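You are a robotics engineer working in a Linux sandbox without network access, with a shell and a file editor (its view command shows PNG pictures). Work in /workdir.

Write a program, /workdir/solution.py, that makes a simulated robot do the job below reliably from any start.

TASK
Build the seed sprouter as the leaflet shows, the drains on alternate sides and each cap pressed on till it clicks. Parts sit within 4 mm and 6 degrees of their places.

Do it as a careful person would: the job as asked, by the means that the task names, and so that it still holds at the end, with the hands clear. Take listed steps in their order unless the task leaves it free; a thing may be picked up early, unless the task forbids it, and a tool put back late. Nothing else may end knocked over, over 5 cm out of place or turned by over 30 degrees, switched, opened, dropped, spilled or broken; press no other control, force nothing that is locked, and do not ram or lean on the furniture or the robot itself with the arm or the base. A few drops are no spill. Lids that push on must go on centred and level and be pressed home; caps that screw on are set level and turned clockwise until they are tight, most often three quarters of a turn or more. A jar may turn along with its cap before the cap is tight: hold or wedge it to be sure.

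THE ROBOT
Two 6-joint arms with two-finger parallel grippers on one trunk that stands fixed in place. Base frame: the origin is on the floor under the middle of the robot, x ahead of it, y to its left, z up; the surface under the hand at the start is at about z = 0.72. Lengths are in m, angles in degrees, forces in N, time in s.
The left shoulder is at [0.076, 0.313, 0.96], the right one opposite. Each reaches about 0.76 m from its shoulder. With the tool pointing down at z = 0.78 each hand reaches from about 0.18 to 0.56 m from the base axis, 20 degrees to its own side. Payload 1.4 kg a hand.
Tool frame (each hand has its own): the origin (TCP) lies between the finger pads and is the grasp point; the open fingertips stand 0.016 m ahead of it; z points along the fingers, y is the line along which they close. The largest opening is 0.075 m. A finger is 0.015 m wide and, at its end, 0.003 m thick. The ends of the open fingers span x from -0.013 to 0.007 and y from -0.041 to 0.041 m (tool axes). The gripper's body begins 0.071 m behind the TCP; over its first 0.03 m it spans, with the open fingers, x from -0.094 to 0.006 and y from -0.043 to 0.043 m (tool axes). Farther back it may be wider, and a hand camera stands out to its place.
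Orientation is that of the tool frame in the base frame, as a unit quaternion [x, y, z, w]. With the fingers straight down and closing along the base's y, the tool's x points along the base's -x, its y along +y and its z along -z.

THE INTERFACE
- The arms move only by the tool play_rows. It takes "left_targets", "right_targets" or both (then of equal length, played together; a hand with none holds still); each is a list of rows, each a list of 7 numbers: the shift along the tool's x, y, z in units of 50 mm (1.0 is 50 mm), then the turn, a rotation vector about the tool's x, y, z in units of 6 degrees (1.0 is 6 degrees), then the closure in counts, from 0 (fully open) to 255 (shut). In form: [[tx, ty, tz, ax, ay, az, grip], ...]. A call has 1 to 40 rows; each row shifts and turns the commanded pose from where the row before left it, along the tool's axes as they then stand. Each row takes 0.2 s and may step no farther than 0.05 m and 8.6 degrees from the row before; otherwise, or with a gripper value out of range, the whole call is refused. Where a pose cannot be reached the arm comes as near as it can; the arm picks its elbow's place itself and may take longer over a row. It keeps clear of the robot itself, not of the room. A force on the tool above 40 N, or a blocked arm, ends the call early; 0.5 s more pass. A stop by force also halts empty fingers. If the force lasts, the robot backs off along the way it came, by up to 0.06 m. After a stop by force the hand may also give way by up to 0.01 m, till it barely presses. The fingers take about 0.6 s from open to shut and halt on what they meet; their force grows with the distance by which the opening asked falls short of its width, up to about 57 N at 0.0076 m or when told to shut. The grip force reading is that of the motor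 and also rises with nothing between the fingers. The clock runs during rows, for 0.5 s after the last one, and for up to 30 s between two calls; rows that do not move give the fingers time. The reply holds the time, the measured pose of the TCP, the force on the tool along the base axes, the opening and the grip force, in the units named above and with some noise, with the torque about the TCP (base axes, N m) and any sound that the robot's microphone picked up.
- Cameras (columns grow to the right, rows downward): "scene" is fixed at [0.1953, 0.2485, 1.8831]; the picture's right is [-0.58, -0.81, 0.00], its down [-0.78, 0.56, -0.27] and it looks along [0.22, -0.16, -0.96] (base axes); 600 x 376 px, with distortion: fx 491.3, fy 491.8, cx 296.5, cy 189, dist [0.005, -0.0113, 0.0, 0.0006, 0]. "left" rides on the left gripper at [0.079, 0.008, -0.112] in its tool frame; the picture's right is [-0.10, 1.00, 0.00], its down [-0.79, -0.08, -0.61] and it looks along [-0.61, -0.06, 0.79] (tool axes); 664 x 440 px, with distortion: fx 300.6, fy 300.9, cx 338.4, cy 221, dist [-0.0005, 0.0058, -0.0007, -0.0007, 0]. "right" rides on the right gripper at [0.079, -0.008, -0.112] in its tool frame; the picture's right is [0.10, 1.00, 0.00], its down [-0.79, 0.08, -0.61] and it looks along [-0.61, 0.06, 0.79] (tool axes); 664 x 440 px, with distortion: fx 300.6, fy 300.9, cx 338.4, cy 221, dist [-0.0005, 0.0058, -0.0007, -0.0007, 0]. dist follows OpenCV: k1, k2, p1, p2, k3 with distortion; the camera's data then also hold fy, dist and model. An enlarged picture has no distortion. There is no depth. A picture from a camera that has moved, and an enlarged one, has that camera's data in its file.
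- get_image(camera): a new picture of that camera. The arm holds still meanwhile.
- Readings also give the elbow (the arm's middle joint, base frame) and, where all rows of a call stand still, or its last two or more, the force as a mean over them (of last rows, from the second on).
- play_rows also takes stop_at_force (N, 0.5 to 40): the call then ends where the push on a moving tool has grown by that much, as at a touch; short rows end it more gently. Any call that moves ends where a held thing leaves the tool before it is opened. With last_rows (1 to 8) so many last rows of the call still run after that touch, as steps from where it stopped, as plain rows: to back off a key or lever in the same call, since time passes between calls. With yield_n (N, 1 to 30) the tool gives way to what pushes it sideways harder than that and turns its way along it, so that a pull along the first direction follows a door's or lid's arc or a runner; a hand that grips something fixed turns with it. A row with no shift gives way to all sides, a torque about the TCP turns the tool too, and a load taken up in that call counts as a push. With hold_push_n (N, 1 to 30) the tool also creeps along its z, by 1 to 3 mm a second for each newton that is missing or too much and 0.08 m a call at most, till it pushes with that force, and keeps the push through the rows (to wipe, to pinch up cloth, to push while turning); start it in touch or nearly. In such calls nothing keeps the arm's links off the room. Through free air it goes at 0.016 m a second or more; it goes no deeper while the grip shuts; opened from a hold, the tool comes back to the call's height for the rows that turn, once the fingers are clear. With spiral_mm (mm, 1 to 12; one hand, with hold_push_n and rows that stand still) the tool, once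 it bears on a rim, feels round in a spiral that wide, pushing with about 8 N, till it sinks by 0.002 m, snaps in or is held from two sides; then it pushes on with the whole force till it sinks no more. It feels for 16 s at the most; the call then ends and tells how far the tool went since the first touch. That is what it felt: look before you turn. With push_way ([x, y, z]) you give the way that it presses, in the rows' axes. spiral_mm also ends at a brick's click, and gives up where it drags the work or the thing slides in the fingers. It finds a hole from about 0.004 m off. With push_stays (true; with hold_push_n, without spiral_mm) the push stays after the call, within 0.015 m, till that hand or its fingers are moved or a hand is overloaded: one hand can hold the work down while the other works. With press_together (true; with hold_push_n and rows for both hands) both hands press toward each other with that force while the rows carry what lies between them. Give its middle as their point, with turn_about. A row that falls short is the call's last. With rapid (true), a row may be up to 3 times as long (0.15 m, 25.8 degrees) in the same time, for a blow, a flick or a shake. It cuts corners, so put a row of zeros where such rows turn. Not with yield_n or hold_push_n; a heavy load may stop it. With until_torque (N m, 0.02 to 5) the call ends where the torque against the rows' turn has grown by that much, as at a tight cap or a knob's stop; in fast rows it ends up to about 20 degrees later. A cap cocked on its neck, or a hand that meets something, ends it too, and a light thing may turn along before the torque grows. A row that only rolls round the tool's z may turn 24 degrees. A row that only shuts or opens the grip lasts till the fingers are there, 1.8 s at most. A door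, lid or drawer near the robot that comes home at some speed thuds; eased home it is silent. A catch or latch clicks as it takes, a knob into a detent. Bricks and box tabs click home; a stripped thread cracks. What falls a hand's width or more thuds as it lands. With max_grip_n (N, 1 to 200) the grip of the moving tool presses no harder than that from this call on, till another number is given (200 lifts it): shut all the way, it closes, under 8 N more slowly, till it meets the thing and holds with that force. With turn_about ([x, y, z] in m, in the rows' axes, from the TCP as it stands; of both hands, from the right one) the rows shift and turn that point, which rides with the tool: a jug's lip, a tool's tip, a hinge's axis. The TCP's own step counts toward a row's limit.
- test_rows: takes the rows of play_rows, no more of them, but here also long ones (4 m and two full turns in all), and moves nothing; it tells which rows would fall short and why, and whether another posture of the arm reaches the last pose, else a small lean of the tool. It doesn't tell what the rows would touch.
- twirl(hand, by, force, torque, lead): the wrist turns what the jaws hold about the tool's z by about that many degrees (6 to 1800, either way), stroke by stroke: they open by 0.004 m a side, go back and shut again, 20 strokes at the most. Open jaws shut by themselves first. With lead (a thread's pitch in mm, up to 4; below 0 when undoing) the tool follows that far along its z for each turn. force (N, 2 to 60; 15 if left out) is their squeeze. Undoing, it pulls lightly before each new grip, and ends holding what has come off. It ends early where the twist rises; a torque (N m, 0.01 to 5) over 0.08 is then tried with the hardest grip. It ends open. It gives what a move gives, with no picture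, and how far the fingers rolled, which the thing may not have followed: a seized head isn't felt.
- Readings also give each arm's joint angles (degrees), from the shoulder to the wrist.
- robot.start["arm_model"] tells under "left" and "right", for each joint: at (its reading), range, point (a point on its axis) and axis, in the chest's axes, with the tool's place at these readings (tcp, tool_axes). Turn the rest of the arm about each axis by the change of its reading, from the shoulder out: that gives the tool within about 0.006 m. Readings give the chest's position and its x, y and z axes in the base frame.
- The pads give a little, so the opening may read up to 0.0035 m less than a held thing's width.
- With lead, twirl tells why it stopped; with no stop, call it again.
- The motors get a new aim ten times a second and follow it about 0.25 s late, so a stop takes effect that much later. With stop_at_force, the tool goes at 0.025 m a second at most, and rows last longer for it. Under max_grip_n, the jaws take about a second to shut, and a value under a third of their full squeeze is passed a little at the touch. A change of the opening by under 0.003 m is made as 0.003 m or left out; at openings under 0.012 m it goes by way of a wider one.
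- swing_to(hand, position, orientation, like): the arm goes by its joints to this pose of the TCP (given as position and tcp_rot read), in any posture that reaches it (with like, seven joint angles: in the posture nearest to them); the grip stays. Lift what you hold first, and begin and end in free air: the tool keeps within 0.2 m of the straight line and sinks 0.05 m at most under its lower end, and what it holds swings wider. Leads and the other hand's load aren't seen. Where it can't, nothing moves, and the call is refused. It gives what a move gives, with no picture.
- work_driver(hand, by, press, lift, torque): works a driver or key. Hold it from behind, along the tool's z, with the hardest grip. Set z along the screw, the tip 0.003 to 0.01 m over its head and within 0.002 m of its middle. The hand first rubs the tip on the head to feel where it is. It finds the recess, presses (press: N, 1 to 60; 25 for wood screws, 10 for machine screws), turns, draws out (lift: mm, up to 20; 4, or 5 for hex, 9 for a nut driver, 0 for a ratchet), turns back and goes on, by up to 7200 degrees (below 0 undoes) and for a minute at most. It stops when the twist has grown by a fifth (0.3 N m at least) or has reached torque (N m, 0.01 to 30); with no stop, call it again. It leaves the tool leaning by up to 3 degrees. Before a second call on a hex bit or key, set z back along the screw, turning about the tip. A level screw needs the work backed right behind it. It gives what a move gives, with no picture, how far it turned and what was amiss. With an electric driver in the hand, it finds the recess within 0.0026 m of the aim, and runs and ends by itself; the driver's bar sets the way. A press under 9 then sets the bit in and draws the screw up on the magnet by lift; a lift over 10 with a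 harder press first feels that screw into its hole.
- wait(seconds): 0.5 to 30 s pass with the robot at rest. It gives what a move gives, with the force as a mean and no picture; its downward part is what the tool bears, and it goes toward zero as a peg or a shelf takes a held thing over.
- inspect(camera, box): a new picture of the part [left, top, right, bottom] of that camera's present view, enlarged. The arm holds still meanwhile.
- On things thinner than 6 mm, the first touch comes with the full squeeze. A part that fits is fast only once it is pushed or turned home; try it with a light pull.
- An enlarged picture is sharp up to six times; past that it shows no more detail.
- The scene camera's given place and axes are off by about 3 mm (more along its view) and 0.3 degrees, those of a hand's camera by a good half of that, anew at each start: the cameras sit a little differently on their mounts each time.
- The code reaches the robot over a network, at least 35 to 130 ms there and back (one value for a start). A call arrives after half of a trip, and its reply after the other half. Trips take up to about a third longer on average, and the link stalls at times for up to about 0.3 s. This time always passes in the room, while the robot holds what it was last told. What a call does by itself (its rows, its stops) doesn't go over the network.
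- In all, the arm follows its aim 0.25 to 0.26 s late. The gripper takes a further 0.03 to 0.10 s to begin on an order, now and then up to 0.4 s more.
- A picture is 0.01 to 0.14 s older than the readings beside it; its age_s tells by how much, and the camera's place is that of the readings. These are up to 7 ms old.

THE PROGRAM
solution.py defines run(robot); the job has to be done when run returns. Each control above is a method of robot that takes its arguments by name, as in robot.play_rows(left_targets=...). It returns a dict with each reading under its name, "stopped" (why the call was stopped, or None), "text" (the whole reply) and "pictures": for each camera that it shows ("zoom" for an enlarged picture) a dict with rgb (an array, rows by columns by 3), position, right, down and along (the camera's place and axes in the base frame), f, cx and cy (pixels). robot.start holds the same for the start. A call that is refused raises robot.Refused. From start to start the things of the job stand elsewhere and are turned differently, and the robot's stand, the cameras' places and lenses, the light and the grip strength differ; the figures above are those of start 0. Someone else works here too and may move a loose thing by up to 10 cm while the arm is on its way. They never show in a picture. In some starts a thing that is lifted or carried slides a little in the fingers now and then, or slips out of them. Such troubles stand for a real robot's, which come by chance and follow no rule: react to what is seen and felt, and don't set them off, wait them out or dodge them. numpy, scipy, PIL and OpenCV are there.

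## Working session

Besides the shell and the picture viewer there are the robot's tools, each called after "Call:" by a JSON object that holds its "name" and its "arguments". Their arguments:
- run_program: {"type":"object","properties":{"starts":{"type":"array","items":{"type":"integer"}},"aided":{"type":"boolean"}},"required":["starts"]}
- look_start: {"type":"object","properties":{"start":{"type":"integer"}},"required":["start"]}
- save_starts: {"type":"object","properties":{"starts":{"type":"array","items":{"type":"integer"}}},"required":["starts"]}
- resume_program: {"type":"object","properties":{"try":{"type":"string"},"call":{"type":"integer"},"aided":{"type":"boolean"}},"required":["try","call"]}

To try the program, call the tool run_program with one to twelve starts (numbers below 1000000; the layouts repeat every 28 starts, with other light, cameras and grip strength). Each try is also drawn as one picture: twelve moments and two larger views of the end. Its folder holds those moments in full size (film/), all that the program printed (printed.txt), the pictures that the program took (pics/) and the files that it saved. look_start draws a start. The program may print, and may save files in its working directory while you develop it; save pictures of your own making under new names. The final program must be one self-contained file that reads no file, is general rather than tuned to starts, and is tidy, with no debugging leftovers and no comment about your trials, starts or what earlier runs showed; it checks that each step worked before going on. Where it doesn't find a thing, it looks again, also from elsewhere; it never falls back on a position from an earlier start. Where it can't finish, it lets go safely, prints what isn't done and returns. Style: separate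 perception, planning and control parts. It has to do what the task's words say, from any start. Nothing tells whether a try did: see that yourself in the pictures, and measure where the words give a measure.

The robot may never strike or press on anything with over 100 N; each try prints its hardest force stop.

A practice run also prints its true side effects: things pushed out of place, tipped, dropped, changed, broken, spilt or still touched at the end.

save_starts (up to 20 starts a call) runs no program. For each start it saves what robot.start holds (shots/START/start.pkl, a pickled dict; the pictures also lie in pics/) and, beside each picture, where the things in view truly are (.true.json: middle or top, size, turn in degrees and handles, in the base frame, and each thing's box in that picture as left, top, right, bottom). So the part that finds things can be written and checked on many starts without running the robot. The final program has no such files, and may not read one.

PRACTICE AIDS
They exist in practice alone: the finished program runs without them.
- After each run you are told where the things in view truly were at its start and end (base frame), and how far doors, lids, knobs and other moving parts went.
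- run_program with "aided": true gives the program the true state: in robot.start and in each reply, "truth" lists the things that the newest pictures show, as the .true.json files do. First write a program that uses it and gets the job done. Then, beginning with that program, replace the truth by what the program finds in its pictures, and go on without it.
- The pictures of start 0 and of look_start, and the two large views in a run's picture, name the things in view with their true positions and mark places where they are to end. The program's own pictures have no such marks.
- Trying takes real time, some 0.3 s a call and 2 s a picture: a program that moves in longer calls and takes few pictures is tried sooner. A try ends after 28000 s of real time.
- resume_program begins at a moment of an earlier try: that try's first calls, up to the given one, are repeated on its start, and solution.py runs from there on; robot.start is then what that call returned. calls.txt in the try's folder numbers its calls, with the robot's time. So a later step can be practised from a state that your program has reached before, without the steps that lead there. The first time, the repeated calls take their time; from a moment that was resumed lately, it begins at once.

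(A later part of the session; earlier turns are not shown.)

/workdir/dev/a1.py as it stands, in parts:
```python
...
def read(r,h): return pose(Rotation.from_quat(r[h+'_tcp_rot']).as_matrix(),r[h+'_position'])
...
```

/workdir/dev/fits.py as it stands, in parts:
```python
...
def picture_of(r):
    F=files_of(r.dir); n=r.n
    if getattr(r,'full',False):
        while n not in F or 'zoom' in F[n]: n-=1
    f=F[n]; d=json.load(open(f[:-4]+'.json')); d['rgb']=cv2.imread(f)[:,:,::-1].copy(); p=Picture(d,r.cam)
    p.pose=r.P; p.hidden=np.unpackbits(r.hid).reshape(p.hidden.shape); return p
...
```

```bash
cd /workdir && cat dev/p5_plan.py dev/p6_motion.py
```

```text
# ======================================================================================
# Planning
# ======================================================================================

PAD_MIDDLE = 8 * MM
PICK_HEIGHTS = np.array([0, 30, 70]) * MM
FAR = 80 * MM


def pinch(point, heading, lean):
    """The tool pose that has the middle of the pads at this point (mm and degrees)."""
    return tool_pose(np.array(point) * MM, heading * DEG, lean * DEG) @ pose(None, (0, 0, -PAD_MIDDLE))


class Grasps:
    """The ways to hold a shape. Tools holds poses in the part's frame, by grasp and by turn of symmetry."""

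    def __init__(self, shape, width, ways):
        self.width = width * MM
        self.approach, self.release = self.width + 15 * MM, max(self.width + 8 * MM, 14 * MM)
        self.turns = np.array([pose(rot_z(turn)) for turn in np.arange(0, 359 * DEG, shape.period or 15 * DEG)])
        self.tools = self.turns[None] @ np.array([tool for tool, _ in ways])[:, None]
        self.costs = np.array([cost for _, cost in ways])


@functools.lru_cache(maxsize=None)
def grasps_of(shape):
    leans = (0, 10, 20, 30, 38, 45, 49, 52, 55)
    if shape in TRAYS:
        return Grasps(shape, 2.5, [(pose(rot_z(side * DEG)) @ pinch((offset, 63.75, 29), heading, lean),
                                    (lean / 40) ** 2 + (offset / 45) ** 2)
                                   for side in (0, 90, 180, 270) for heading in (0, 180)
                                   for offset in (-44, -24, 0, 24, 44) for lean in (0, 10, 20, 30, 38, 45)])
    if shape is DIVIDER:
        return Grasps(shape, 3, [(pinch((0, offset, 17), 90, lean), (lean / 35) ** 2 + (offset / 25) ** 2)
                                 for offset in (-22, -11, 0, 11, 22) for lean in leans])
    if shape is LID:
        return Grasps(shape, 32, [(pinch((0, 0, 24), heading, lean), (lean / 45) ** 2)
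                                  for heading in range(0, 90, 10) for lean in leans + (58,)])
    height = 15 if shape is SIPHON_CAP else 13
    return Grasps(shape, shape.size[0] / MM, [(pinch((0, 0, height), 0, lean), (lean / 30) ** 2) for lean in leans])


class Seat:
    """Where a part is to go: a pose on a base part, or on the table when there is no base.

    The two meet once the part is within the mouth's height of its seat. At the entry's height it is free.
    """

    def __init__(self, base, offset, mouth, entry):
        self.base, self.offset, self.mouth, self.entry = base, offset, mouth, entry
        self.heights = np.array([0.0, mouth + 3 * MM, entry, max(entry, 45 * MM)])

    @property
    def frame(self):
        return self.base.frame @ self.offset if self.base else self.offset

    def turned(self, turn):
        return Seat(self.base, self.offset @ turn, self.mouth, self.entry)


def table_seat(frame):
    return Seat(None, frame, 0.0, PICK_HEIGHTS[-1])


class Carry:
    """One hand takes a part with a grasp (the tool in the part's frame) and brings it to a seat."""

    def __init__(self, cost, hand, grasp, seat):
        self.cost, self.hand, self.grasp, self.seat = cost, hand, grasp, seat


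def gaps(points, bodies):
    """Each point's distance from the table and from the nearest body, up to FAR."""
    flat = points.reshape(-1, 3)
    result, low, high = np.minimum(flat[:, 2] - TABLE, FAR), flat.min(0), flat.max(0)
    for shape, frame in bodies:
        corners = apply(frame, shape.corners)
        if np.all(corners.max(0) > low - FAR) and np.all(corners.min(0) < high + FAR):
            local = apply(inverse(frame), flat)
            near = (np.abs(local - shape.middle) < shape.size / 2 + FAR).all(1)
            if near.any():
                result[near] = np.minimum(result[near], shape.distance(local[near]))
    return result.reshape(points.shape[:-1])


class Planner:
    """Chooses grasps, lookouts and routes. It keeps the arms over the ground that the parts stood on."""

    def __init__(self, world):
        self.world = world
        self.ground = np.array([(x, y) for x in (-0.2, 0.3) for y in (-0.45, 0.45)])
        self.fence = None

    def mark_ground(self):
        """Adds the parts' present places to the ground that is known to be free of tall things."""
        self.ground = np.vstack([self.ground] + [apply(part.frame, part.shape.corners)[:, :2] for part in self.world.loose()])
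        self.fence = ConvexHull(self.ground).equations

    def overhang(self, points):
        """How far beyond the known ground the points are."""
        if self.fence is None:
            return np.zeros(points.shape[:-1])
        return (points[..., :2] @ self.fence[:, :2].T + self.fence[:, 2]).max(-1)

    def _error(self, hand):
        return inverse(self.world.read[hand]) @ self.world.tool(hand)

    def joints(self, hand, tools):
        return ARMS[hand].solve(tools @ inverse(self._error(hand)))

    def cloud(self, hand, joints, opening, load=None, stride=1):
        """For each posture the points that cover arm, gripper and load, and the room each needs."""
        points, room = (values[::stride] for values in gripper_cloud(round(opening, 3)))
        if load:
            outline = apply(load.frame, load.shape.points[load.shape.kinds != RING][::3])
            points, room = np.vstack([points, outline]), np.r_[room, np.zeros(len(outline))]
        balls = ARMS[hand].balls(joints)
        points = apply(ARMS[hand].chain(joints)[0] @ self._error(hand), points)
        return np.concatenate([points, balls], 1), np.r_[room, np.full(balls.shape[1], LINK_RADIUS)]

    def arm_gaps(self, hand, joints):
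        """A function that gives the distance of points from this arm in any of these postures."""
        points, room = self.cloud(hand, joints, self.world.opening[hand], self.world.held(hand), stride=3)
        trees = [(cKDTree(points[:, chosen].reshape(-1, 3)), radius)
                 for chosen, radius in ((room < LINK_RADIUS, 8 * MM), (room >= LINK_RADIUS, LINK_RADIUS))]
        return lambda places: np.min([tree.query(places, distance_upper_bound=0.16)[0] - radius for tree, radius in trees], 0)

    def strain(self, hand, tools, heights=(0.0,)):
        """The cost of the postures for each tool pose raised by these heights; infinite out of reach."""
        joints = self.joints(hand, np.stack([shifted(tools, height * UP) for height in heights]))
        slack = ARMS[hand].slack(joints).min(0) / DEG
        cost = 2 * np.maximum(1 - slack / 22, 0) ** 2 + (joints[0, ..., 5] / 2.2) ** 2 + (joints[0, ..., 4] / 1.2) ** 2
        return np.where(slack > 2.5, cost, np.inf)

    def risk(self, hand, tool, heights, opening, bodies):
        """The cost of how near the hand comes to things on its way straight down to this pose."""
        points, room = self.cloud(hand, self.joints(hand, np.stack([shifted(tool, height * UP) for height in heights])), opening)
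        gap = (gaps(points, bodies + [(STAND, pose())]) - room).min()
        beyond = max((self.overhang(points) + room).max() - 10 * MM, 0)
        return np.inf if gap < 1.5 * MM or beyond > 70 * MM else 4 * math.exp(-gap / (3 * MM)) + (beyond / (30 * MM)) ** 2

    def _safest(self, hand, tools, strains, heights, opening, bodies, bound):
        """Of these tool poses the one of least strain and risk, as cost and index."""
        best = (np.inf, None)
        for index in np.argsort(strains):
            if strains[index] >= min(bound, best[0]):
                break
            best = min(best, (strains[index] + self.risk(hand, tools[index], heights, opening, bodies), index), key=lambda pair: pair[0])
        return best

    def carry(self, shape, start, seat, bodies, bound=np.inf):
        """The best single carry from start to the seat, or None. Bodies are the other parts."""
        grasps, best = grasps_of(shape), None
        picks, places = start @ grasps.tools, seat.frame @ grasps.tools
        for hand in HANDS:
            taking, leaving = self.strain(hand, picks, PICK_HEIGHTS), self.strain(hand, places, seat.heights)
            least = grasps.costs + taking.min(1) + leaving.min(1)
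            for way in np.argsort(least):
                if least[way] >= bound:
                    break
                cost, pick = self._safest(hand, picks[way], taking[way], PICK_HEIGHTS, grasps.approach,
                                          bodies + [(shape, start)], bound - least[way] + taking[way].min())
                if pick is None or cost == np.inf:
                    continue
                cost += grasps.costs[way]
                more, place = self._safest(hand, places[way], leaving[way], seat.heights, grasps.release,
                                           bodies + [(shape, seat.frame)], bound - cost)
                if cost + more < bound:
                    bound = cost + more
                    best = Carry(bound, hand, grasps.tools[way, pick], seat.turned(grasps.turns[place] @ grasps.turns[pick].T))
        return best

    def free_spots(self, shape, near, bodies):
        """A few places on the table, well within reach, with room for the part whichever way it is turned."""
        grid = np.array([(x, y, TABLE + 15 * MM) for x in np.arange(0.28, 0.64, 0.02) for y in np.arange(-0.4, 0.56, 0.02)])
        radius = length(shape.size[:2]) / 2
        room = np.min([other.distance(apply(inverse(frame), grid)) - (45 * MM if other in (DISH, *CAPS) else 30 * MM)
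                       for other, frame in bodies], 0)
        grid = grid[(room > radius - 15 * MM * (shape not in CAPS)) & (self.overhang(grid) < -radius)]
        reach = np.min([np.linalg.norm(grid[:, :2] - arm.base[:2], axis=1) for arm in ARMS.values()], 0)
        spots = []
        for spot in grid[np.argsort(np.abs(reach - 0.38) + 0.2 * np.linalg.norm(grid - near, axis=1))]:
            if len(spots) < 4 and all(length(spot - other) > 0.09 for other in spots):
                spots.append(spot)
        return spots

    def relay(self, shape, start, seat, bodies, bound=np.inf):
        """The first carry of the best way that sets the part down on the table once, or None."""
        best, detour = None, 2.5
        for spot in self.free_spots(shape, start[:3, 3], bodies):
            for yaw in np.arange(0, shape.period or 1, (45 * DEG if shape.period else 1)):
                rest = upright(spot[0], spot[1], TABLE, yaw)
                second = self.carry(shape, rest, seat, bodies, bound - detour)
                first = second and self.carry(shape, start, table_seat(rest), bodies, bound - detour - second.cost)
                if first:
                    first.cost = bound = first.cost + second.cost + detour
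                    best = first
        return best

    def lookout(self, hand, part, seat):
        """A pose from which this hand's camera watches the other hand bring the part to its seat, or None."""
        world, worker = self.world, part.hand
        frames = np.stack([shifted(seat.frame, height * UP) for height in seat.heights])
        tools = frames @ inverse(part.frame)
        apart = self.arm_gaps(worker, np.vstack([self.joints(worker, tools), world.joints(worker)]))
        target = frames[1, :3, 3] + part.shape.middle / 2
        bearing = math.atan2(*(target - ARMS[hand].base)[1::-1])
        along = (tools[1] @ world.mount[worker])[:3, 3] - target
        along = math.atan2(along[1], along[0])
        poses, costs = [], []
        for side, slope, distance, turn, above in itertools.product(range(-75, 76, 15), (32, 42, 52, 62), (0.23, 0.28, 0.33, 0.39),
                                                                    (-26, 0, 26), (10, 22)):
            heading = bearing + side * DEG
            tool = tool_pose(target, heading + turn * DEG, (52 - slope + above) * DEG)
            sight = rot_z(heading) @ rot_y(slope * DEG)[:, 0]
            poses.append(shifted(tool, -distance * sight - tool[:3, :3] @ world.mount[hand][:3, 3]))
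            costs.append(8 * (distance - 0.23) + ((slope - 46) / 22) ** 2 + math.cos(heading - along) ** 2 * (part.shape not in TRAYS))
        poses = np.array(poses)
        costs = np.array(costs) + self.strain(hand, poses)
        bodies, best, bound = world.bodies(without=[part]), None, np.inf
        for index in np.argsort(costs):
            if costs[index] >= bound:
                break
            points, room = self.cloud(hand, self.joints(hand, poses[index][None]), 0.0, stride=4)
            if (apart(points) - room).min() < 35 * MM or (self.overhang(points) + room).max() > 30 * MM \
                    or (gaps(points, bodies + [(STAND, pose())]) - room).min() < 35 * MM:
                continue
            view = world.mask(world.lens[hand].moved(poses[index] @ world.mount[hand]), {hand: poses[index], worker: tools[1]})
            cost = costs[index] + 4 * (1 - shown_share(view, part.shape, frames[1], bodies))
            cost += 3 * (1 - shown_share(view, seat.base.shape, seat.base.frame))
            if cost < bound:
                best, bound = poses[index], cost
        return best

    def route(self, hand, reading):
        """Readings that lead the hand, with what it holds, through free air to this one; or None."""
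        world, arm, other = self.world, ARMS[hand], other_hand(hand)
        load, start, goal = world.held(hand), world.joints(hand), arm.solve(reading)
        bodies = world.bodies(without=[load, world.held(other)]) + [(STAND, pose())]
        apart = self.arm_gaps(other, world.joints(other)[None])

        def leg(first, last):
            return np.linspace(first, last, 2 + int(np.abs(last - first).max() / (3 * DEG)))

        def measure(joints):
            points, room = self.cloud(hand, joints, world.opening[hand], load, stride=4)
            gap = np.minimum(gaps(points, bodies), apart(points) - 5 * MM) - room
            return gap.min(), (self.overhang(points) + room).max()

        def lack(first, last):
            gap, beyond = measure(leg(first, last))
            return max(least - gap, 0.3 * (beyond - most), 0.0)

        def detours(joints):
            vias = [joints] + [np.clip(joints + np.array([0, back, fold, -back - fold, 0, 0]) * DEG, arm.LOW + 3 * DEG, arm.HIGH - 3 * DEG)
                               for back in (-7, -15, -26, -40, -58) for fold in (-15, 0, 15, 35)]
            return [(via, lack(joints, via)) for via in vias]

        ends = measure(np.stack([start, goal]))
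        least, most = min(25 * MM, ends[0] - 2 * MM), max(ends[1], 0) + 12 * MM
        best, bound = None, 1.0 + (least - min(6 * MM, least)) / (5 * MM) * 3
        ways = [(length(a - start) + length(b - a) + length(goal - b) - length(goal - start), max(lack_a, lack_b), a, b)
                for (a, lack_a), (b, lack_b) in itertools.product(detours(start), detours(goal))] if lack(start, goal) else [(0, 0, start, goal)]
        bound += 2
        for extra, lacking, a, b in sorted(ways, key=lambda way: way[0] + 600 * way[1]):
            if extra + 600 * lacking >= bound:
                break
            cost = extra + 600 * max(lacking, lack(a, b))
            if cost < bound:
                best, bound = np.vstack([leg(start, a), leg(a, b), leg(b, goal)]), cost
        return None if best is None else arm.chain(best)[0]
# ======================================================================================
# Control
# ======================================================================================


class Mishap(Exception):
    """Something went wrong that another attempt may mend."""


class Motion:
    """Moves one arm at a time, by rows that lead from its present reading to the wanted ones."""

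    ROW_SHIFT, ROW_TURN, ROWS = 46 * MM, 8.2 * DEG, 40

    def __init__(self, robot, world, planner):
        self.robot, self.world, self.planner = robot, world, planner
        self.closure = {hand: 0 for hand in HANDS}

    def play(self, hand, steps, **options):
        """Plays steps (shift and turn in the tool's axes) and gives the reply."""
        rows = [[float(v) for v in np.r_[step[:3] / (50 * MM), step[3:] / (6 * DEG)]] + [self.closure[hand]] for step in steps]
        reply = self.robot.play_rows(**{hand + "_targets": rows}, **options)
        self.world.note(reply)
        return reply

    def follow(self, hand, readings, pace=1.0, **options):
        """Passes through these readings, easing in and out. Tells why it was stopped, or None."""
        frames = [self.world.read[hand]] + list(readings)
        steps = [step_between(a, b) for a, b in zip(frames, frames[1:])]
        effort = np.r_[0, np.cumsum([max(length(s[:3]) / self.ROW_SHIFT, length(s[3:]) / self.ROW_TURN, 1e-6) for s in steps])]
        shares = np.linspace(0, 1, 2 + int(1.5 * effort[-1] / pace))
        marks = np.interp(effort[-1] * (shares - np.sin(2 * math.pi * shares) / (4 * math.pi)), effort, np.arange(len(frames)))
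        indices = np.minimum(marks.astype(int), len(steps) - 1)
        frames = [nudged(frames[index], (mark - index) * steps[index]) for index, mark in zip(indices, marks)]
        rows = [step_between(pose(), inverse(a) @ b) for a, b in zip(frames, frames[1:])]
        for first in range(0, len(rows), self.ROWS):
            stopped = self.play(hand, rows[first:first + self.ROWS], **options)["stopped"]
            if stopped:
                return stopped
        return None

    def steer(self, hand, tool, within=0.6 * MM, tries=4, pace=0.35):
        """Brings the tool straight to this pose, and takes up what the soft joints leave."""
        goal = self.world.reading_for(hand, tool)
        for _ in range(tries):
            miss = step_between(self.world.read[hand], goal)
            if max(length(miss[:3]), 0.07 * length(miss[3:])) < within:
                break
            stopped = self.follow(hand, [goal], pace)
            if stopped:
                raise Mishap(f"the {hand} arm was stopped: {stopped}")

    def travel(self, hand, tool):
        """Brings the tool through free air to this pose."""
        goal = self.world.reading_for(hand, tool)
        miss = step_between(self.world.read[hand], goal)
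        if length(miss[:3]) < 10 * MM and length(miss[3:]) < 4 * DEG:
            return
        route = self.planner.route(hand, goal)
        if route is None:
            raise Mishap(f"no free way for the {hand} arm")
        stopped = self.follow(hand, route)
        if stopped:
            raise Mishap(f"the {hand} arm was stopped: {stopped}")
        self.steer(hand, tool, 3 * MM, 2)

    def grip(self, hand, opening):
        closure = int(round(255 * (1 - opening / WIDEST)))
        if closure != self.closure[hand]:
            self.closure[hand] = closure
            self.play(hand, np.zeros((2, 6)))
```

```bash
cd /workdir && cat dev/p7_job.py dev/trace.py dev/fits.py dev/dbg.py dev/show.py dev/c1.py dev/lib.py; ls runs runs/009*2
```

```text
KIT = [DISH, SEED_TRAY, SEED_TRAY, SEED_TRAY, WATER_TRAY, LID, holder_shape(HOLDER_SLOTS), VENT_CAP] + [SIPHON_CAP] * 4
# The leaflet's steps: the part, and for a tray the side of its drain (degrees from straight ahead).
LEAFLET = [(SEED_TRAY, -90), (DIVIDER, None), (SIPHON_CAP, None), (SEED_TRAY, 90), (DIVIDER, None), (SIPHON_CAP, None),
           (SEED_TRAY, -90), (DIVIDER, None), (SIPHON_CAP, None), (WATER_TRAY, 90), (SIPHON_CAP, None),
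           (LID, None), (VENT_CAP, None)]
# Poses to look from: swing toward the arm's own side, distance from its axis, height and lean.
VIEWPOINTS = {"left": ((-42, 0.25, 1.0, 3), (-12, 0.23, 1.01, 0), (22, 0.22, 1.01, 0), (14, 0.40, 1.0, 15), (-12, 0.42, 1.0, 15),
                       (-35, 0.42, 1.0, 15)),
              "right": ((-5, 0.23, 1.01, 0), (-40, 0.25, 1.0, 3), (-28, 0.42, 1.0, 15), (0, 0.42, 1.0, 15))}
SLIDE = spread((3 * MM, 0.5 * MM, 3 * MM), (0.7 * DEG, 5 * DEG, 0.7 * DEG))
NUDGE = spread((3 * MM, 3 * MM, 0.1 * MM), (0.05 * DEG, 0.05 * DEG, 2 * DEG))


def viewpoint(hand, swing, distance, z, lean):
    heading = ARMS[hand].side * swing * DEG
    return tool_pose(np.r_[ARMS[hand].base[:2] + distance * rot_z(heading)[:2, 0], z], heading, lean * DEG)


class Job:
    def __init__(self, robot):
        self.world = World(robot.start)
        self.eyes, self.planner = Eyes(robot, self.world), Planner(self.world)
        self.motion = Motion(robot, self.world, self.planner)
        self.missing = list(KIT)
        self.top = None

    def scan(self, camera):
        count = len(self.world.parts)
        self.eyes.scan(camera, self.missing)
        for part in self.world.parts[count:]:
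            self.missing.remove(part.shape)

    def park(self, hand):
        self.motion.travel(hand, viewpoint(hand, 10, 0.23, 0.99, 10))

    def survey(self):
        for hand in HANDS:
            self.motion.grip(hand, 0.0)
        for hand in HANDS:
            self.park(other_hand(hand))
            for view in VIEWPOINTS[hand]:
                self.motion.travel(hand, viewpoint(hand, *view))
                self.scan(hand)
        self.park("right")
        for part in self.world.parts:
            if part.shape in (DISH, *TRAYS):
                self.eyes.look("scene", part)
        self.planner.mark_ground()

    def forget(self, part):
        self.world.parts.remove(part)
        self.missing.append(part.shape)

    def search(self):
        for camera in HANDS + ("scene",):
            self.scan(camera)
            if not self.missing:
                return
        for hand in HANDS:
            self.park(other_hand(hand))
            for view in VIEWPOINTS[hand]:
                self.motion.travel(hand, viewpoint(hand, *view))
                self.scan(hand)
                if not self.missing:
                    return

    def seat_for(self, shape, side):
        base = self.top
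        if shape is DIVIDER:
            return Seat(base, upright(0, 0, FLOOR * MM), 21 * MM, 60 * MM)
        if shape is SIPHON_CAP:
            return Seat(base, upright(DRAIN * MM, 0, FLOOR * MM), 12 * MM, 60 * MM)
        if shape is VENT_CAP:
            return Seat(base, upright(0, 0, 30 * MM), 10 * MM, 38 * MM)
        turn = 0 if side is None else 90 * round(wrap(side * DEG - yaw_of(base.frame)) / (90 * DEG))
        return Seat(base, upright(0, 0, base.shape.size[2] - FOOT * MM, turn * DEG), FOOT * MM, 35 * MM)

    def sources(self, shape):
        """Where a part of this shape can be had: the known part, the place on it, and what stays behind."""
        found = [(part, pose(), None) for part in self.world.loose(shape)]
        if shape is DIVIDER and not found:
            for holder in (part for part in self.world.loose() if part.shape.colour == "wood"):
                found += [(holder, upright(x * MM, 0, 8 * MM), holder_shape(tuple(v for v in holder.shape.slots if v != x)))
                          for x in holder.shape.slots]
        return found

    def fetch(self, shape, seat):
        """Gets a part of this shape into a hand, held so that it can go to the seat."""
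        for _ in range(3):
            if not self.sources(shape):
                self.search()
            best, bound = None, 14.0
            for plan in (self.planner.carry,) if shape is DIVIDER else (self.planner.carry, self.planner.relay):
                for part, offset, rest in self.sources(shape):
                    bodies = self.world.bodies(without=[part]) + [(rest, part.frame)] * bool(rest)
                    carry = plan(shape, part.frame @ offset, seat, bodies, bound)
                    if carry:
                        best, bound = (carry, part, offset, rest), carry.cost
            if not best:
                raise Mishap(f"no {shape.name} within reach")
            carry, part = best[0], self.take(shape, *best)
            if carry.seat.base:
                return part, carry.seat
            self.set_down(part, carry.seat)
        raise Mishap(f"no good hold on the {shape.name}")

    def take(self, shape, carry, part, offset, rest):
        world, motion, hand, grasps = self.world, self.motion, carry.hand, grasps_of(shape)

        def above(height):
            return shifted(part.frame @ offset @ carry.grasp, height * UP)

        self.park(other_hand(hand))
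        motion.grip(hand, grasps.approach)
        motion.travel(hand, above(PICK_HEIGHTS[-1]))
        for height in PICK_HEIGHTS[::-1]:
            for _ in range(3):
                motion.steer(hand, above(height), MM)
                if self.eyes.look(hand, part, NUDGE) is False:
                    self.forget(part)
                    raise Mishap(f"the {part.shape.name} is not where it was")
                miss = step_between(world.tool(hand), above(height))
                if max(length(miss[:3]), 0.07 * length(miss[3:])) < 1.5 * MM + 0.07 * height:
                    break
        motion.grip(hand, 0.0)
        if abs(world.opening[hand] - grasps.width) > 3.6 * MM or world.opening[hand] < 0.8 * MM:
            motion.grip(hand, grasps.approach)
            raise Mishap(f"the fingers missed the {shape.name}")
        if rest:
            part.shape, part = rest, world.add(shape, part.frame @ offset, spread(MM, DEG))
        world.loosen(part, spread((1.5 * MM, 1.5 * MM, 0.2 * MM), (0.5 * DEG, 0.5 * DEG, DEG)))
        self.eyes.look(hand, part)
        world.hand_over(part, hand)
        world.loosen(part, spread(0.3 * MM, 0.7 * DEG))
        motion.steer(hand, shifted(world.tool(hand), PICK_HEIGHTS[-1] * UP), 3 * MM, 2)
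        self.check_hold(part)
        return part

    def check_hold(self, part):
        hand = part.hand
        if self.world.opening[hand] < max(grasps_of(part.shape).width - 3.6 * MM, 0.8 * MM):
            self.forget(part)
            raise Mishap(f"the {part.shape.name} slipped out")
        self.eyes.look(hand, part, SLIDE)

    def bring(self, part, seat, height, **options):
        self.motion.steer(part.hand, shifted(seat.frame, height * UP) @ inverse(part.frame), **options)

    def let_go(self, part, seat):
        hand = part.hand
        self.world.hand_over(part, None)
        self.motion.grip(hand, grasps_of(part.shape).release)
        self.world.loosen(part, spread(MM, DEG))
        self.motion.steer(hand, shifted(self.world.tool(hand), seat.heights[-1] * UP), 3 * MM, 2)

    def set_down(self, part, seat):
        hand = part.hand
        self.motion.travel(hand, shifted(seat.frame, seat.entry * UP) @ inverse(part.frame))
        self.check_hold(part)
        self.bring(part, seat, 6 * MM)
        self.bring(part, seat, -2 * MM, tries=1, pace=0.1)
        self.let_go(part, seat)
        self.world.reset(part, levelled(part.frame, TABLE), NUDGE)
        self.eyes.look(hand, part)

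    def install(self, part, seat):
        world, motion, eyes = self.world, self.motion, self.eyes
        hand, watcher = part.hand, other_hand(part.hand)
        motion.grip(watcher, 0.0)
        lookout = self.planner.lookout(watcher, part, seat)
        if lookout is not None:
            motion.travel(watcher, lookout)
            eyes.look(watcher, seat.base, NUDGE)
        motion.travel(hand, shifted(seat.frame, seat.entry * UP) @ inverse(part.frame))
        self.check_hold(part)
        for height, within in ((seat.entry, 4 * MM), (seat.mouth + 13 * MM, 1.5 * MM), (seat.mouth + 3 * MM, 0.7 * MM)):
            for _ in range(4):
                self.bring(part, seat, height, within=within / 2)
                eyes.look(hand, seat.base)
                eyes.look(watcher, part, SLIDE)
                miss = step_between(world.frame(part), shifted(seat.frame, height * UP))
                if max(length(miss[:2]), abs(miss[2]) / 2, length(miss[3:]) * part.shape.size[1] / 2) < within:
                    break
        self.bring(part, seat, seat.mouth - 3 * MM, tries=1, pace=0.1)
        if part.shape in CAPS:
            down = world.tool(hand)[:3, :3].T @ -UP
            motion.play(hand, np.zeros((10, 6)), hold_push_n=25, push_way=[float(v) for v in down], spiral_mm=3)
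        else:
            self.bring(part, seat, -1.5 * MM, tries=1, pace=0.1)
        eyes.look(watcher, part, SLIDE)
        eyes.look(hand, seat.base)
        self.let_go(part, seat)
        eyes.look(watcher, seat.base, NUDGE)
        eyes.look(hand, seat.base)
        for camera in (watcher, hand):
            eyes.look(camera, part, spread(2 * MM, 2 * DEG))
        part.built = True
        if part.shape in (LID, *TRAYS):
            self.top = part

    def recover(self):
        for hand in HANDS:
            tool = self.world.tool(hand)
            if tool[2, 3] < TABLE + 0.1:
                self.motion.steer(hand, shifted(tool, 70 * MM * UP), 3 * MM, 2)

    def run(self):
        self.survey()
        if self.missing:
            self.search()
        self.top = self.world.loose(DISH)[0]
        self.top.built = True
        for shape, side in LEAFLET:
            for _ in range(3):
                try:
                    self.install(*self.fetch(shape, self.seat_for(shape, side)))
                    break
                except Mishap as mishap:
                    print(mishap)
                    if any(part.hand for part in self.world.parts):
                        return
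                    self.recover()
        for hand in HANDS:
            self.park(hand)


def run(robot):
    Job(robot).run()


# ---- dev tracing ----
import pickle, time, traceback, os
_T=open('trace.txt','w'); _S={'n':0,'t':0.0,'truth':{},'job':None}
def log(*a): print('%4d %6.1f'%(_S['n'],_S['t']),*a,file=_T,flush=True)
def fmt(step): return '[%s|%s]'%(' '.join('%.1f'%x for x in step[:3]/MM),' '.join('%.1f'%x for x in step[3:]/DEG))
def where(F): return '(%.0f,%.0f,%.1f y%.1f t%.1f)'%(F[0,3]/MM,F[1,3]/MM,(F[2,3]-TABLE)/MM,yaw_of(F)/DEG,tilt_of(F)/DEG)
class _Spy:
    def __init__(s,r): s._r=r; s.start=r.start; s.Refused=r.Refused
    def __getattr__(s,name):
        f=getattr(s._r,name)
        def g(**k):
            r=f(**k); _S['n']+=1; _S['t']=r.get('time_s',_S['t'])
            if 'truth' in r: _S['truth']=r['truth']
            if name=='play_rows':
                h='left' if 'left_targets' in k else 'right'; rows=np.array(k[h+'_targets']); o={a:b for a,b in k.items() if not a.endswith('_targets')}
                log('   play',h[0],len(rows),'d=%.1f'%(np.linalg.norm(rows[:,:3].sum(0))*50),'g%d'%rows[-1,6],'z=%.1f'%((r[h+'_position'][2]-TABLE)/MM),'F',r[h+'_force'],'o=%.1f'%(r[h+'_opening']/MM),o or '',r['stopped'] or '')
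                extra=[l for l in r['text'].split('\n') if not l.startswith(('left_','right_','chest','time_s')) and 'joints allow' not in l]
                if any(extra): log('   TEXT',' / '.join(extra)[:600])
            return r
        return g
_fit0=fit_edges
def fit_edges(picture,shape,guess,doubt,others=()):
    f=_fit0(picture,shape,guess,doubt,others)
    log('     fit',picture.camera[0],'x%.1f'%(picture.focal[0]/(491 if picture.camera=='scene' else 300)),shape.name,'n%d m%.2f %.2f r%.2f'%(f.seen,f.main,f.minor,f.rings),fmt(step_between(guess,f.frame)),'sd',fmt(np.sqrt(np.diag(doubt))))
    _S.setdefault('fits',[]).append((_S['n'],picture.camera,picture.pose.copy(),np.packbits(picture.hidden),shape.name,getattr(shape,'slots',None),guess.copy(),doubt.copy(),f.frame.copy(),[(o.name,getattr(o,'slots',None),F.copy()) for o,F in others],bool(picture.lens.any())))
    return f
def _wrap(cls,name,before=None,after=None):
    if not hasattr(cls,name): return
    f=getattr(cls,name)
    def g(self,*a,**k):
        if before: log(before(self,*a,**k))
        r=f(self,*a,**k)
        if after: log(after(self,r,*a,**k))
        return r
    setattr(cls,name,g)
def _rel(j,part,seat):
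    d=step_between(seat.frame,j.world.frame(part)); return fmt(d)
_wrap(World,'add',after=lambda w,r,*a,**k:'ADD %s %s'%(r.shape.name,where(r.frame)))
_wrap(Job,'take',before=lambda j,shape,c,p,*a:'TAKE %s %s %s lean %.0f cost %.1f %s'%(shape.name,where(p.frame),c.hand,math.acos(-c.grasp[2,2])/DEG,c.cost,'' if c.seat.base else 'RELAY'),
      after=lambda j,r,shape,c,*a:' held off plan %s'%fmt(step_between(inverse(c.grasp),r.frame)))
_wrap(Job,'install',before=lambda j,p,s:'INSTALL %s on %s'%(p.shape.name,where(s.base.frame)),after=lambda j,r,p,s:'DONE %s rel %s at %s'%(p.shape.name,_rel(j,p,s),where(p.frame)))
_wrap(Job,'bring',before=lambda j,p,s,h,**k:'  bring to %.1f from %s'%(h/MM,_rel(j,p,s)))
_wrap(Job,'let_go',before=lambda j,p,s,*a,**k:'  let go at %s'%_rel(j,p,s))
_wrap(Job,'survey',after=lambda j,r:'SURVEY missing %s errors %s\n'%([s.name for s in j.missing],[fmt(step_between(j.world.read[h],j.world.tool(h))) for h in HANDS])+'\n'.join('      %s %s'%(p.shape.name,where(p.frame)) for p in j.world.parts))
_wrap(Planner,'lookout',after=lambda P,r,h,p,s:'  lookout none' if r is None else '  lookout %s'%np.round(((r@P.world.mount[h])[:3,3]-s.frame[:3,3])/MM))
_mi=Mishap.__init__
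def _mish(self,*a): _mi(self,*a); log('MISHAP',*a)
Mishap.__init__=_mish
_run0=run
def run(robot):
    t0=time.process_time()
    try: _run0(_Spy(robot))
    except BaseException: log(traceback.format_exc()); raise
    finally:
        import zlib
        open('fits.bin','wb').write(zlib.compress(pickle.dumps(_S.get('fits',[])))); log('END cpu %.0f'%(time.process_time()-t0))
import zlib
BY={s.name:s for s in (SEED_TRAY,WATER_TRAY,DISH,LID,DIVIDER,SIPHON_CAP,VENT_CAP)}
def shp(n,slots): return holder_shape(tuple(slots)) if slots is not None else BY[n]
class Rec: pass
def records(run):
    d=glob.glob(f'/workdir/runs/{run}*')[0]; out=[]; cache={}
    for n,cam,P,hid,name,slots,guess,doubt,frame,others,*full in pickle.loads(zlib.decompress(open(d+'/fits.bin','rb').read())):
        r=Rec(); r.n,r.cam,r.P,r.hid,r.shape,r.guess,r.doubt,r.frame,r.dir=n,cam,P,hid,shp(name,slots),guess,doubt,frame,d
        r.full=bool(full and full[0]); r.others=[(shp(a,b),F) for a,b,F in others]; out.append(r)
    return out
@functools.lru_cache(None)
def files_of(d):
    calls=[int(l.split()[0]) for l in open(d+'/calls.txt') if l.split()[-1] in ('get_image','inspect')]
    fs=sorted((f for f in glob.glob(d+'/pics/*.png') if not os.path.basename(f).startswith('000')),key=lambda f:int(os.path.basename(f).split('_')[0]))
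    return dict(zip(calls,fs))
def picture_of(r):
    F=files_of(r.dir); n=r.n
    if getattr(r,'full',False):
        while n not in F or 'zoom' in F[n]: n-=1
    f=F[n]; d=json.load(open(f[:-4]+'.json')); d['rgb']=cv2.imread(f)[:,:,::-1].copy(); p=Picture(d,r.cam)
    p.pose=r.P; p.hidden=np.unpackbits(r.hid).reshape(p.hidden.shape); return p
def label(im,t): cv2.putText(im,t,(4,18),0,0.6,(0,0,0),3); cv2.putText(im,t,(4,18),0,0.6,(255,255,255),1); return im
import glob, json, pickle, sys, os, time
def load(run,n):
    f=glob.glob(f'/workdir/runs/{run}*/pics/{n:03d}_*.png')[0]
    d=json.load(open(f[:-4]+'.json')); d['rgb']=cv2.imread(f)[:,:,::-1].copy()
    return Picture(d,f.split('_')[-1][:-4])
def overlay(pic,items,scale=1.5,others=(),mask=True):
    im=pic.rgb[:,:,::-1].copy()
    if mask:
        e=cv2.morphologyEx(pic.hidden,cv2.MORPH_GRADIENT,np.ones((2,2),np.uint8))>0; im[e]=(255,255,0)
    im=cv2.resize(im,None,fx=scale,fy=scale,interpolation=cv2.INTER_CUBIC)
    for shape,T in items:
        P,_,K=visible_edges(pic,shape,T,others)
        for u,k in zip(pic.project(P),K):
            cv2.circle(im,tuple(np.round(((u+0.5)*scale-0.5)*16).astype(int).tolist()),14,[(255,0,255),(255,60,0),(0,0,160)][k],-1,cv2.LINE_AA,4)
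    return im
def fmt(step): return '[%s] mm [%s] deg'%(' '.join('%5.1f'%x for x in step[:3]/MM),' '.join('%5.2f'%x for x in step[3:]/DEG))
def truth_pose(t):
    return upright(t['centre'][0],t['centre'][1],t['foot_top_z'][0],t['yaw']*DEG)
SHAPES={'green seed tray':SEED_TRAY,'blue water tray':WATER_TRAY,'white drip dish':DISH,'sprouter lid':LID,'red siphon cap':SIPHON_CAP,'yellow vent cap':VENT_CAP,'white tray divider':DIVIDER,'divider holder':holder_shape(HOLDER_SLOTS)}
sys.path.insert(0,'/workdir')
from tools import montage
from lib import *
# show.py run scale cols n n n..
R=records(sys.argv[1]); ims=[]
for n in sys.argv[4:]:
    k=int(n.split(':')[1]) if ':' in n else 0
    r=[r for r in R if r.n==int(n.split(':')[0])][k]; p=picture_of(r)
    ims.append(label(overlay(p,[(r.shape,r.frame)],float(sys.argv[2]),r.others),'%s %s'%(n,r.cam)))
montage(ims,'/workdir/tmp/a.png',int(sys.argv[3]))
from lib import *
def bare(sh):
    b=copy.copy(sh); k=(sh.kinds!=RING)&(np.abs(sh.points[:,:2]).max(1)>0.06)
    b.points,b.tangents,b.kinds=sh.points[k],sh.tangents[k],sh.kinds[k]; return b
data=[];ims=[]
for run in ('009_start2','009_start1'):
    done=set()
    for r in records(run):
        if r.shape in TRAYS and r.n not in done and r.cam!='scene':
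            p=picture_of(r)
            if p.lens.any() or r.n in done: continue
            last=[q for q in records.cache if q.n==r.n][-1] if False else r
            done.add(r.n)
            f=fit_edges(p,bare(r.shape),r.frame,spread(3*MM,1.5*DEG),r.others)
            if f.seen>140 and f.main>0.7: data.append((run,r,p,f))
print(len(data))
def dark(p,pts,F,sh,others):
    eye=apply(inverse(F),p.eye); keep=~sh.hides(pts,eye); W=apply(F,pts); u=p.project(W); keep&=p.shows(u)
    for o,G in others: keep&=~o.hides(apply(inverse(G),W),apply(inverse(G),p.eye))
    g=p.tones.sum(2); g=g-cv2.GaussianBlur(g,(0,0),4)
    return sample(g,u[keep][None]).mean() if keep.sum()>8 else 0
a=np.linspace(0,2*np.pi,200,endpoint=False)
for run,r,p,f in data[::2]:
    best=[]
    for k in range(4):
      F=f.frame@pose(rot_z(k*np.pi/2))
      for z in np.arange(8,14.1,0.5):
        for r0 in np.arange(11,13.1,0.5):
            pts=np.vstack([np.c_[34+(r0+7.45*j)*np.cos(a),(r0+7.45*j)*np.sin(a),0*a+z] for j in range(9)]); pts=pts[np.abs(pts[:,:2]).max(1)<57]*MM
            sh=copy.copy(r.shape); sh.solids=r.shape.solids[:4]
            best.append((dark(p,pts,F,sh,r.others),k,z,r0))
    v,k,z,r0=min(best); F=f.frame@pose(rot_z(k*np.pi/2))
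    g=[]
    for zz in np.arange(18,28,0.5):
        pts=np.array([(34+q*np.cos(b),q*np.sin(b),zz) for b in a[::10] for q in (0.5,1.5,2.5)])*MM
        g.append((dark(p,pts,F,sh,r.others),zz))
    print(run,r.n,r.shape.colour,'m%.2f %.2f'%(f.main,f.minor),'floor',z,'r0',r0,'%.3f'%v,'drain top',min(g)[1],'%.2f'%min(g)[0])
    if len(ims)<4 and r.n>80: ims.append(overlay(p,[(bare(r.shape),f.frame)],1.3,r.others))
montage(ims,'/workdir/tmp/a.png',2)
import glob as _g
for _f in sorted(_g.glob('/workdir/dev/p[0-9]*_*.py'))+['/workdir/dev/dbg.py','/workdir/dev/fits.py']:
    exec(compile(open(_f).read(),_f,'exec'))
runs:
002_start0
003_start2
004_start0
005_start0
006_start0
007_start0
008_start0
008_start1
008_start3
008_start6
009_start1
009_start2

runs/009_start2:
calls.txt
film
film.png
fits.bin
pics
printed.txt
solution.py
trace.txt
```

```bash
cd /workdir/dev && python3 - <<'P'
s=open('c1.py').read()
s=s.replace("            p=picture_of(r)\n","            try: p=picture_of(r)\n            except Exception: continue\n")
open('c1.py','w').write(s)
P
rm -f ../tmp/a.png; time python3 c1.py
```

```text
79
009_start2 7 green m0.86 0.89 floor 12.0 r0 11.5 -0.128 drain top 24.0 -0.21
009_start2 17 green m0.85 0.90 floor 10.5 r0 12.0 -0.067 drain top 21.5 -0.18
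009_start2 31 green m0.90 0.90 floor 11.5 r0 12.0 -0.114 drain top 24.0 -0.18
009_start2 38 green m0.85 0.00 floor 12.0 r0 11.5 -0.087 drain top 25.0 -0.14
009_start2 63 blue m0.84 0.87 floor 10.0 r0 11.5 -0.076 drain top 22.0 -0.26
009_start2 75 green m0.83 0.89 floor 11.5 r0 12.0 -0.077 drain top 23.5 -0.13
009_start2 77 green m0.89 0.84 floor 11.5 r0 12.0 -0.114 drain top 24.0 -0.16
009_start2 84 green m0.85 0.56 floor 10.5 r0 12.0 -0.088 drain top 22.5 -0.17
009_start2 104 green m0.81 0.85 floor 11.5 r0 12.0 -0.115 drain top 24.0 -0.17
009_start2 114 green m0.81 0.57 floor 11.5 r0 12.0 -0.120 drain top 24.0 -0.17
009_start2 124 green m0.82 0.00 floor 12.0 r0 11.5 -0.121 drain top 24.0 -0.17
009_start2 153 green m0.85 0.42 floor 10.5 r0 11.5 -0.084 drain top 22.5 -0.15
009_start2 161 green m0.86 0.00 floor 11.0 r0 12.0 -0.073 drain top 21.0 -0.10
009_start2 173 green m0.86 0.85 floor 11.0 r0 12.0 -0.061 drain top 21.5 -0.12
009_start2 198 green m0.80 0.88 floor 10.5 r0 12.0 -0.042 drain top 19.5 -0.10
009_start2 268 green m0.85 0.86 floor 11.0 r0 12.0 -0.050 drain top 18.0 0.00
009_start1 19 blue m0.83 0.75 floor 11.0 r0 12.0 -0.058 drain top 22.5 -0.24
009_start1 21 green m0.78 0.90 floor 11.5 r0 12.0 -0.071 drain top 23.0 -0.15
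009_start1 34 green m0.85 0.78 floor 10.5 r0 12.0 -0.077 drain top 22.0 -0.20
009_start1 52 blue m0.85 0.96 floor 11.5 r0 12.0 -0.069 drain top 24.5 -0.25
009_start1 74 green m0.82 0.95 floor 11.0 r0 12.0 -0.080 drain top 22.0 -0.19
009_start1 79 green m0.83 0.94 floor 11.5 r0 12.0 -0.068 drain top 22.5 -0.13
009_start1 93 green m0.80 0.84 floor 11.0 r0 12.0 -0.069 drain top 22.0 -0.15
009_start1 97 green m0.78 0.89 floor 11.5 r0 12.0 -0.073 drain top 23.0 -0.14
009_start1 104 green m0.83 0.78 floor 10.5 r0 12.0 -0.073 drain top 22.0 -0.18
009_start1 123 blue m0.82 0.94 floor 11.5 r0 12.0 -0.069 drain top 24.0 -0.18
009_start1 142 green m0.85 0.50 floor 10.5 r0 12.0 -0.078 drain top 22.0 -0.19
009_start1 162 green m0.87 0.86 floor 11.5 r0 12.0 -0.099 drain top 23.5 -0.15
009_start1 172 green m0.82 0.82 floor 11.5 r0 12.0 -0.109 drain top 23.5 -0.14
009_start1 184 green m0.82 0.91 floor 11.5 r0 12.0 -0.108 drain top 24.0 -0.14
009_start1 191 green m0.80 0.88 floor 11.5 r0 12.0 -0.106 drain top 24.0 -0.14
009_start1 194 green m0.73 0.32 floor 10.5 r0 12.0 -0.080 drain top 22.0 -0.16
009_start1 209 green m0.80 0.89 floor 11.5 r0 12.0 -0.072 drain top 23.0 -0.16
009_start1 230 blue m0.87 0.90 floor 10.5 r0 11.5 -0.060 drain top 22.5 -0.25
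009_start1 238 green m0.78 0.74 floor 11.5 r0 12.0 -0.115 drain top 23.5 -0.16
009_start1 249 green m0.77 0.82 floor 12.5 r0 11.5 -0.102 drain top 24.5 -0.18
009_start1 286 green m0.88 0.00 floor 11.0 r0 12.0 -0.068 drain top 22.5 -0.13
009_start1 298 green m0.88 0.00 floor 11.0 r0 12.0 -0.065 drain top 22.5 -0.14
009_start1 313 green m0.85 0.51 floor 10.5 r0 11.5 -0.046 drain top 22.5 -0.15
009_start1 378 green m0.81 0.86 floor 11.0 r0 12.0 -0.059 drain top 18.0 0.00
real	2m28.349s
user	2m36.182s
sys	0m0.473s
```

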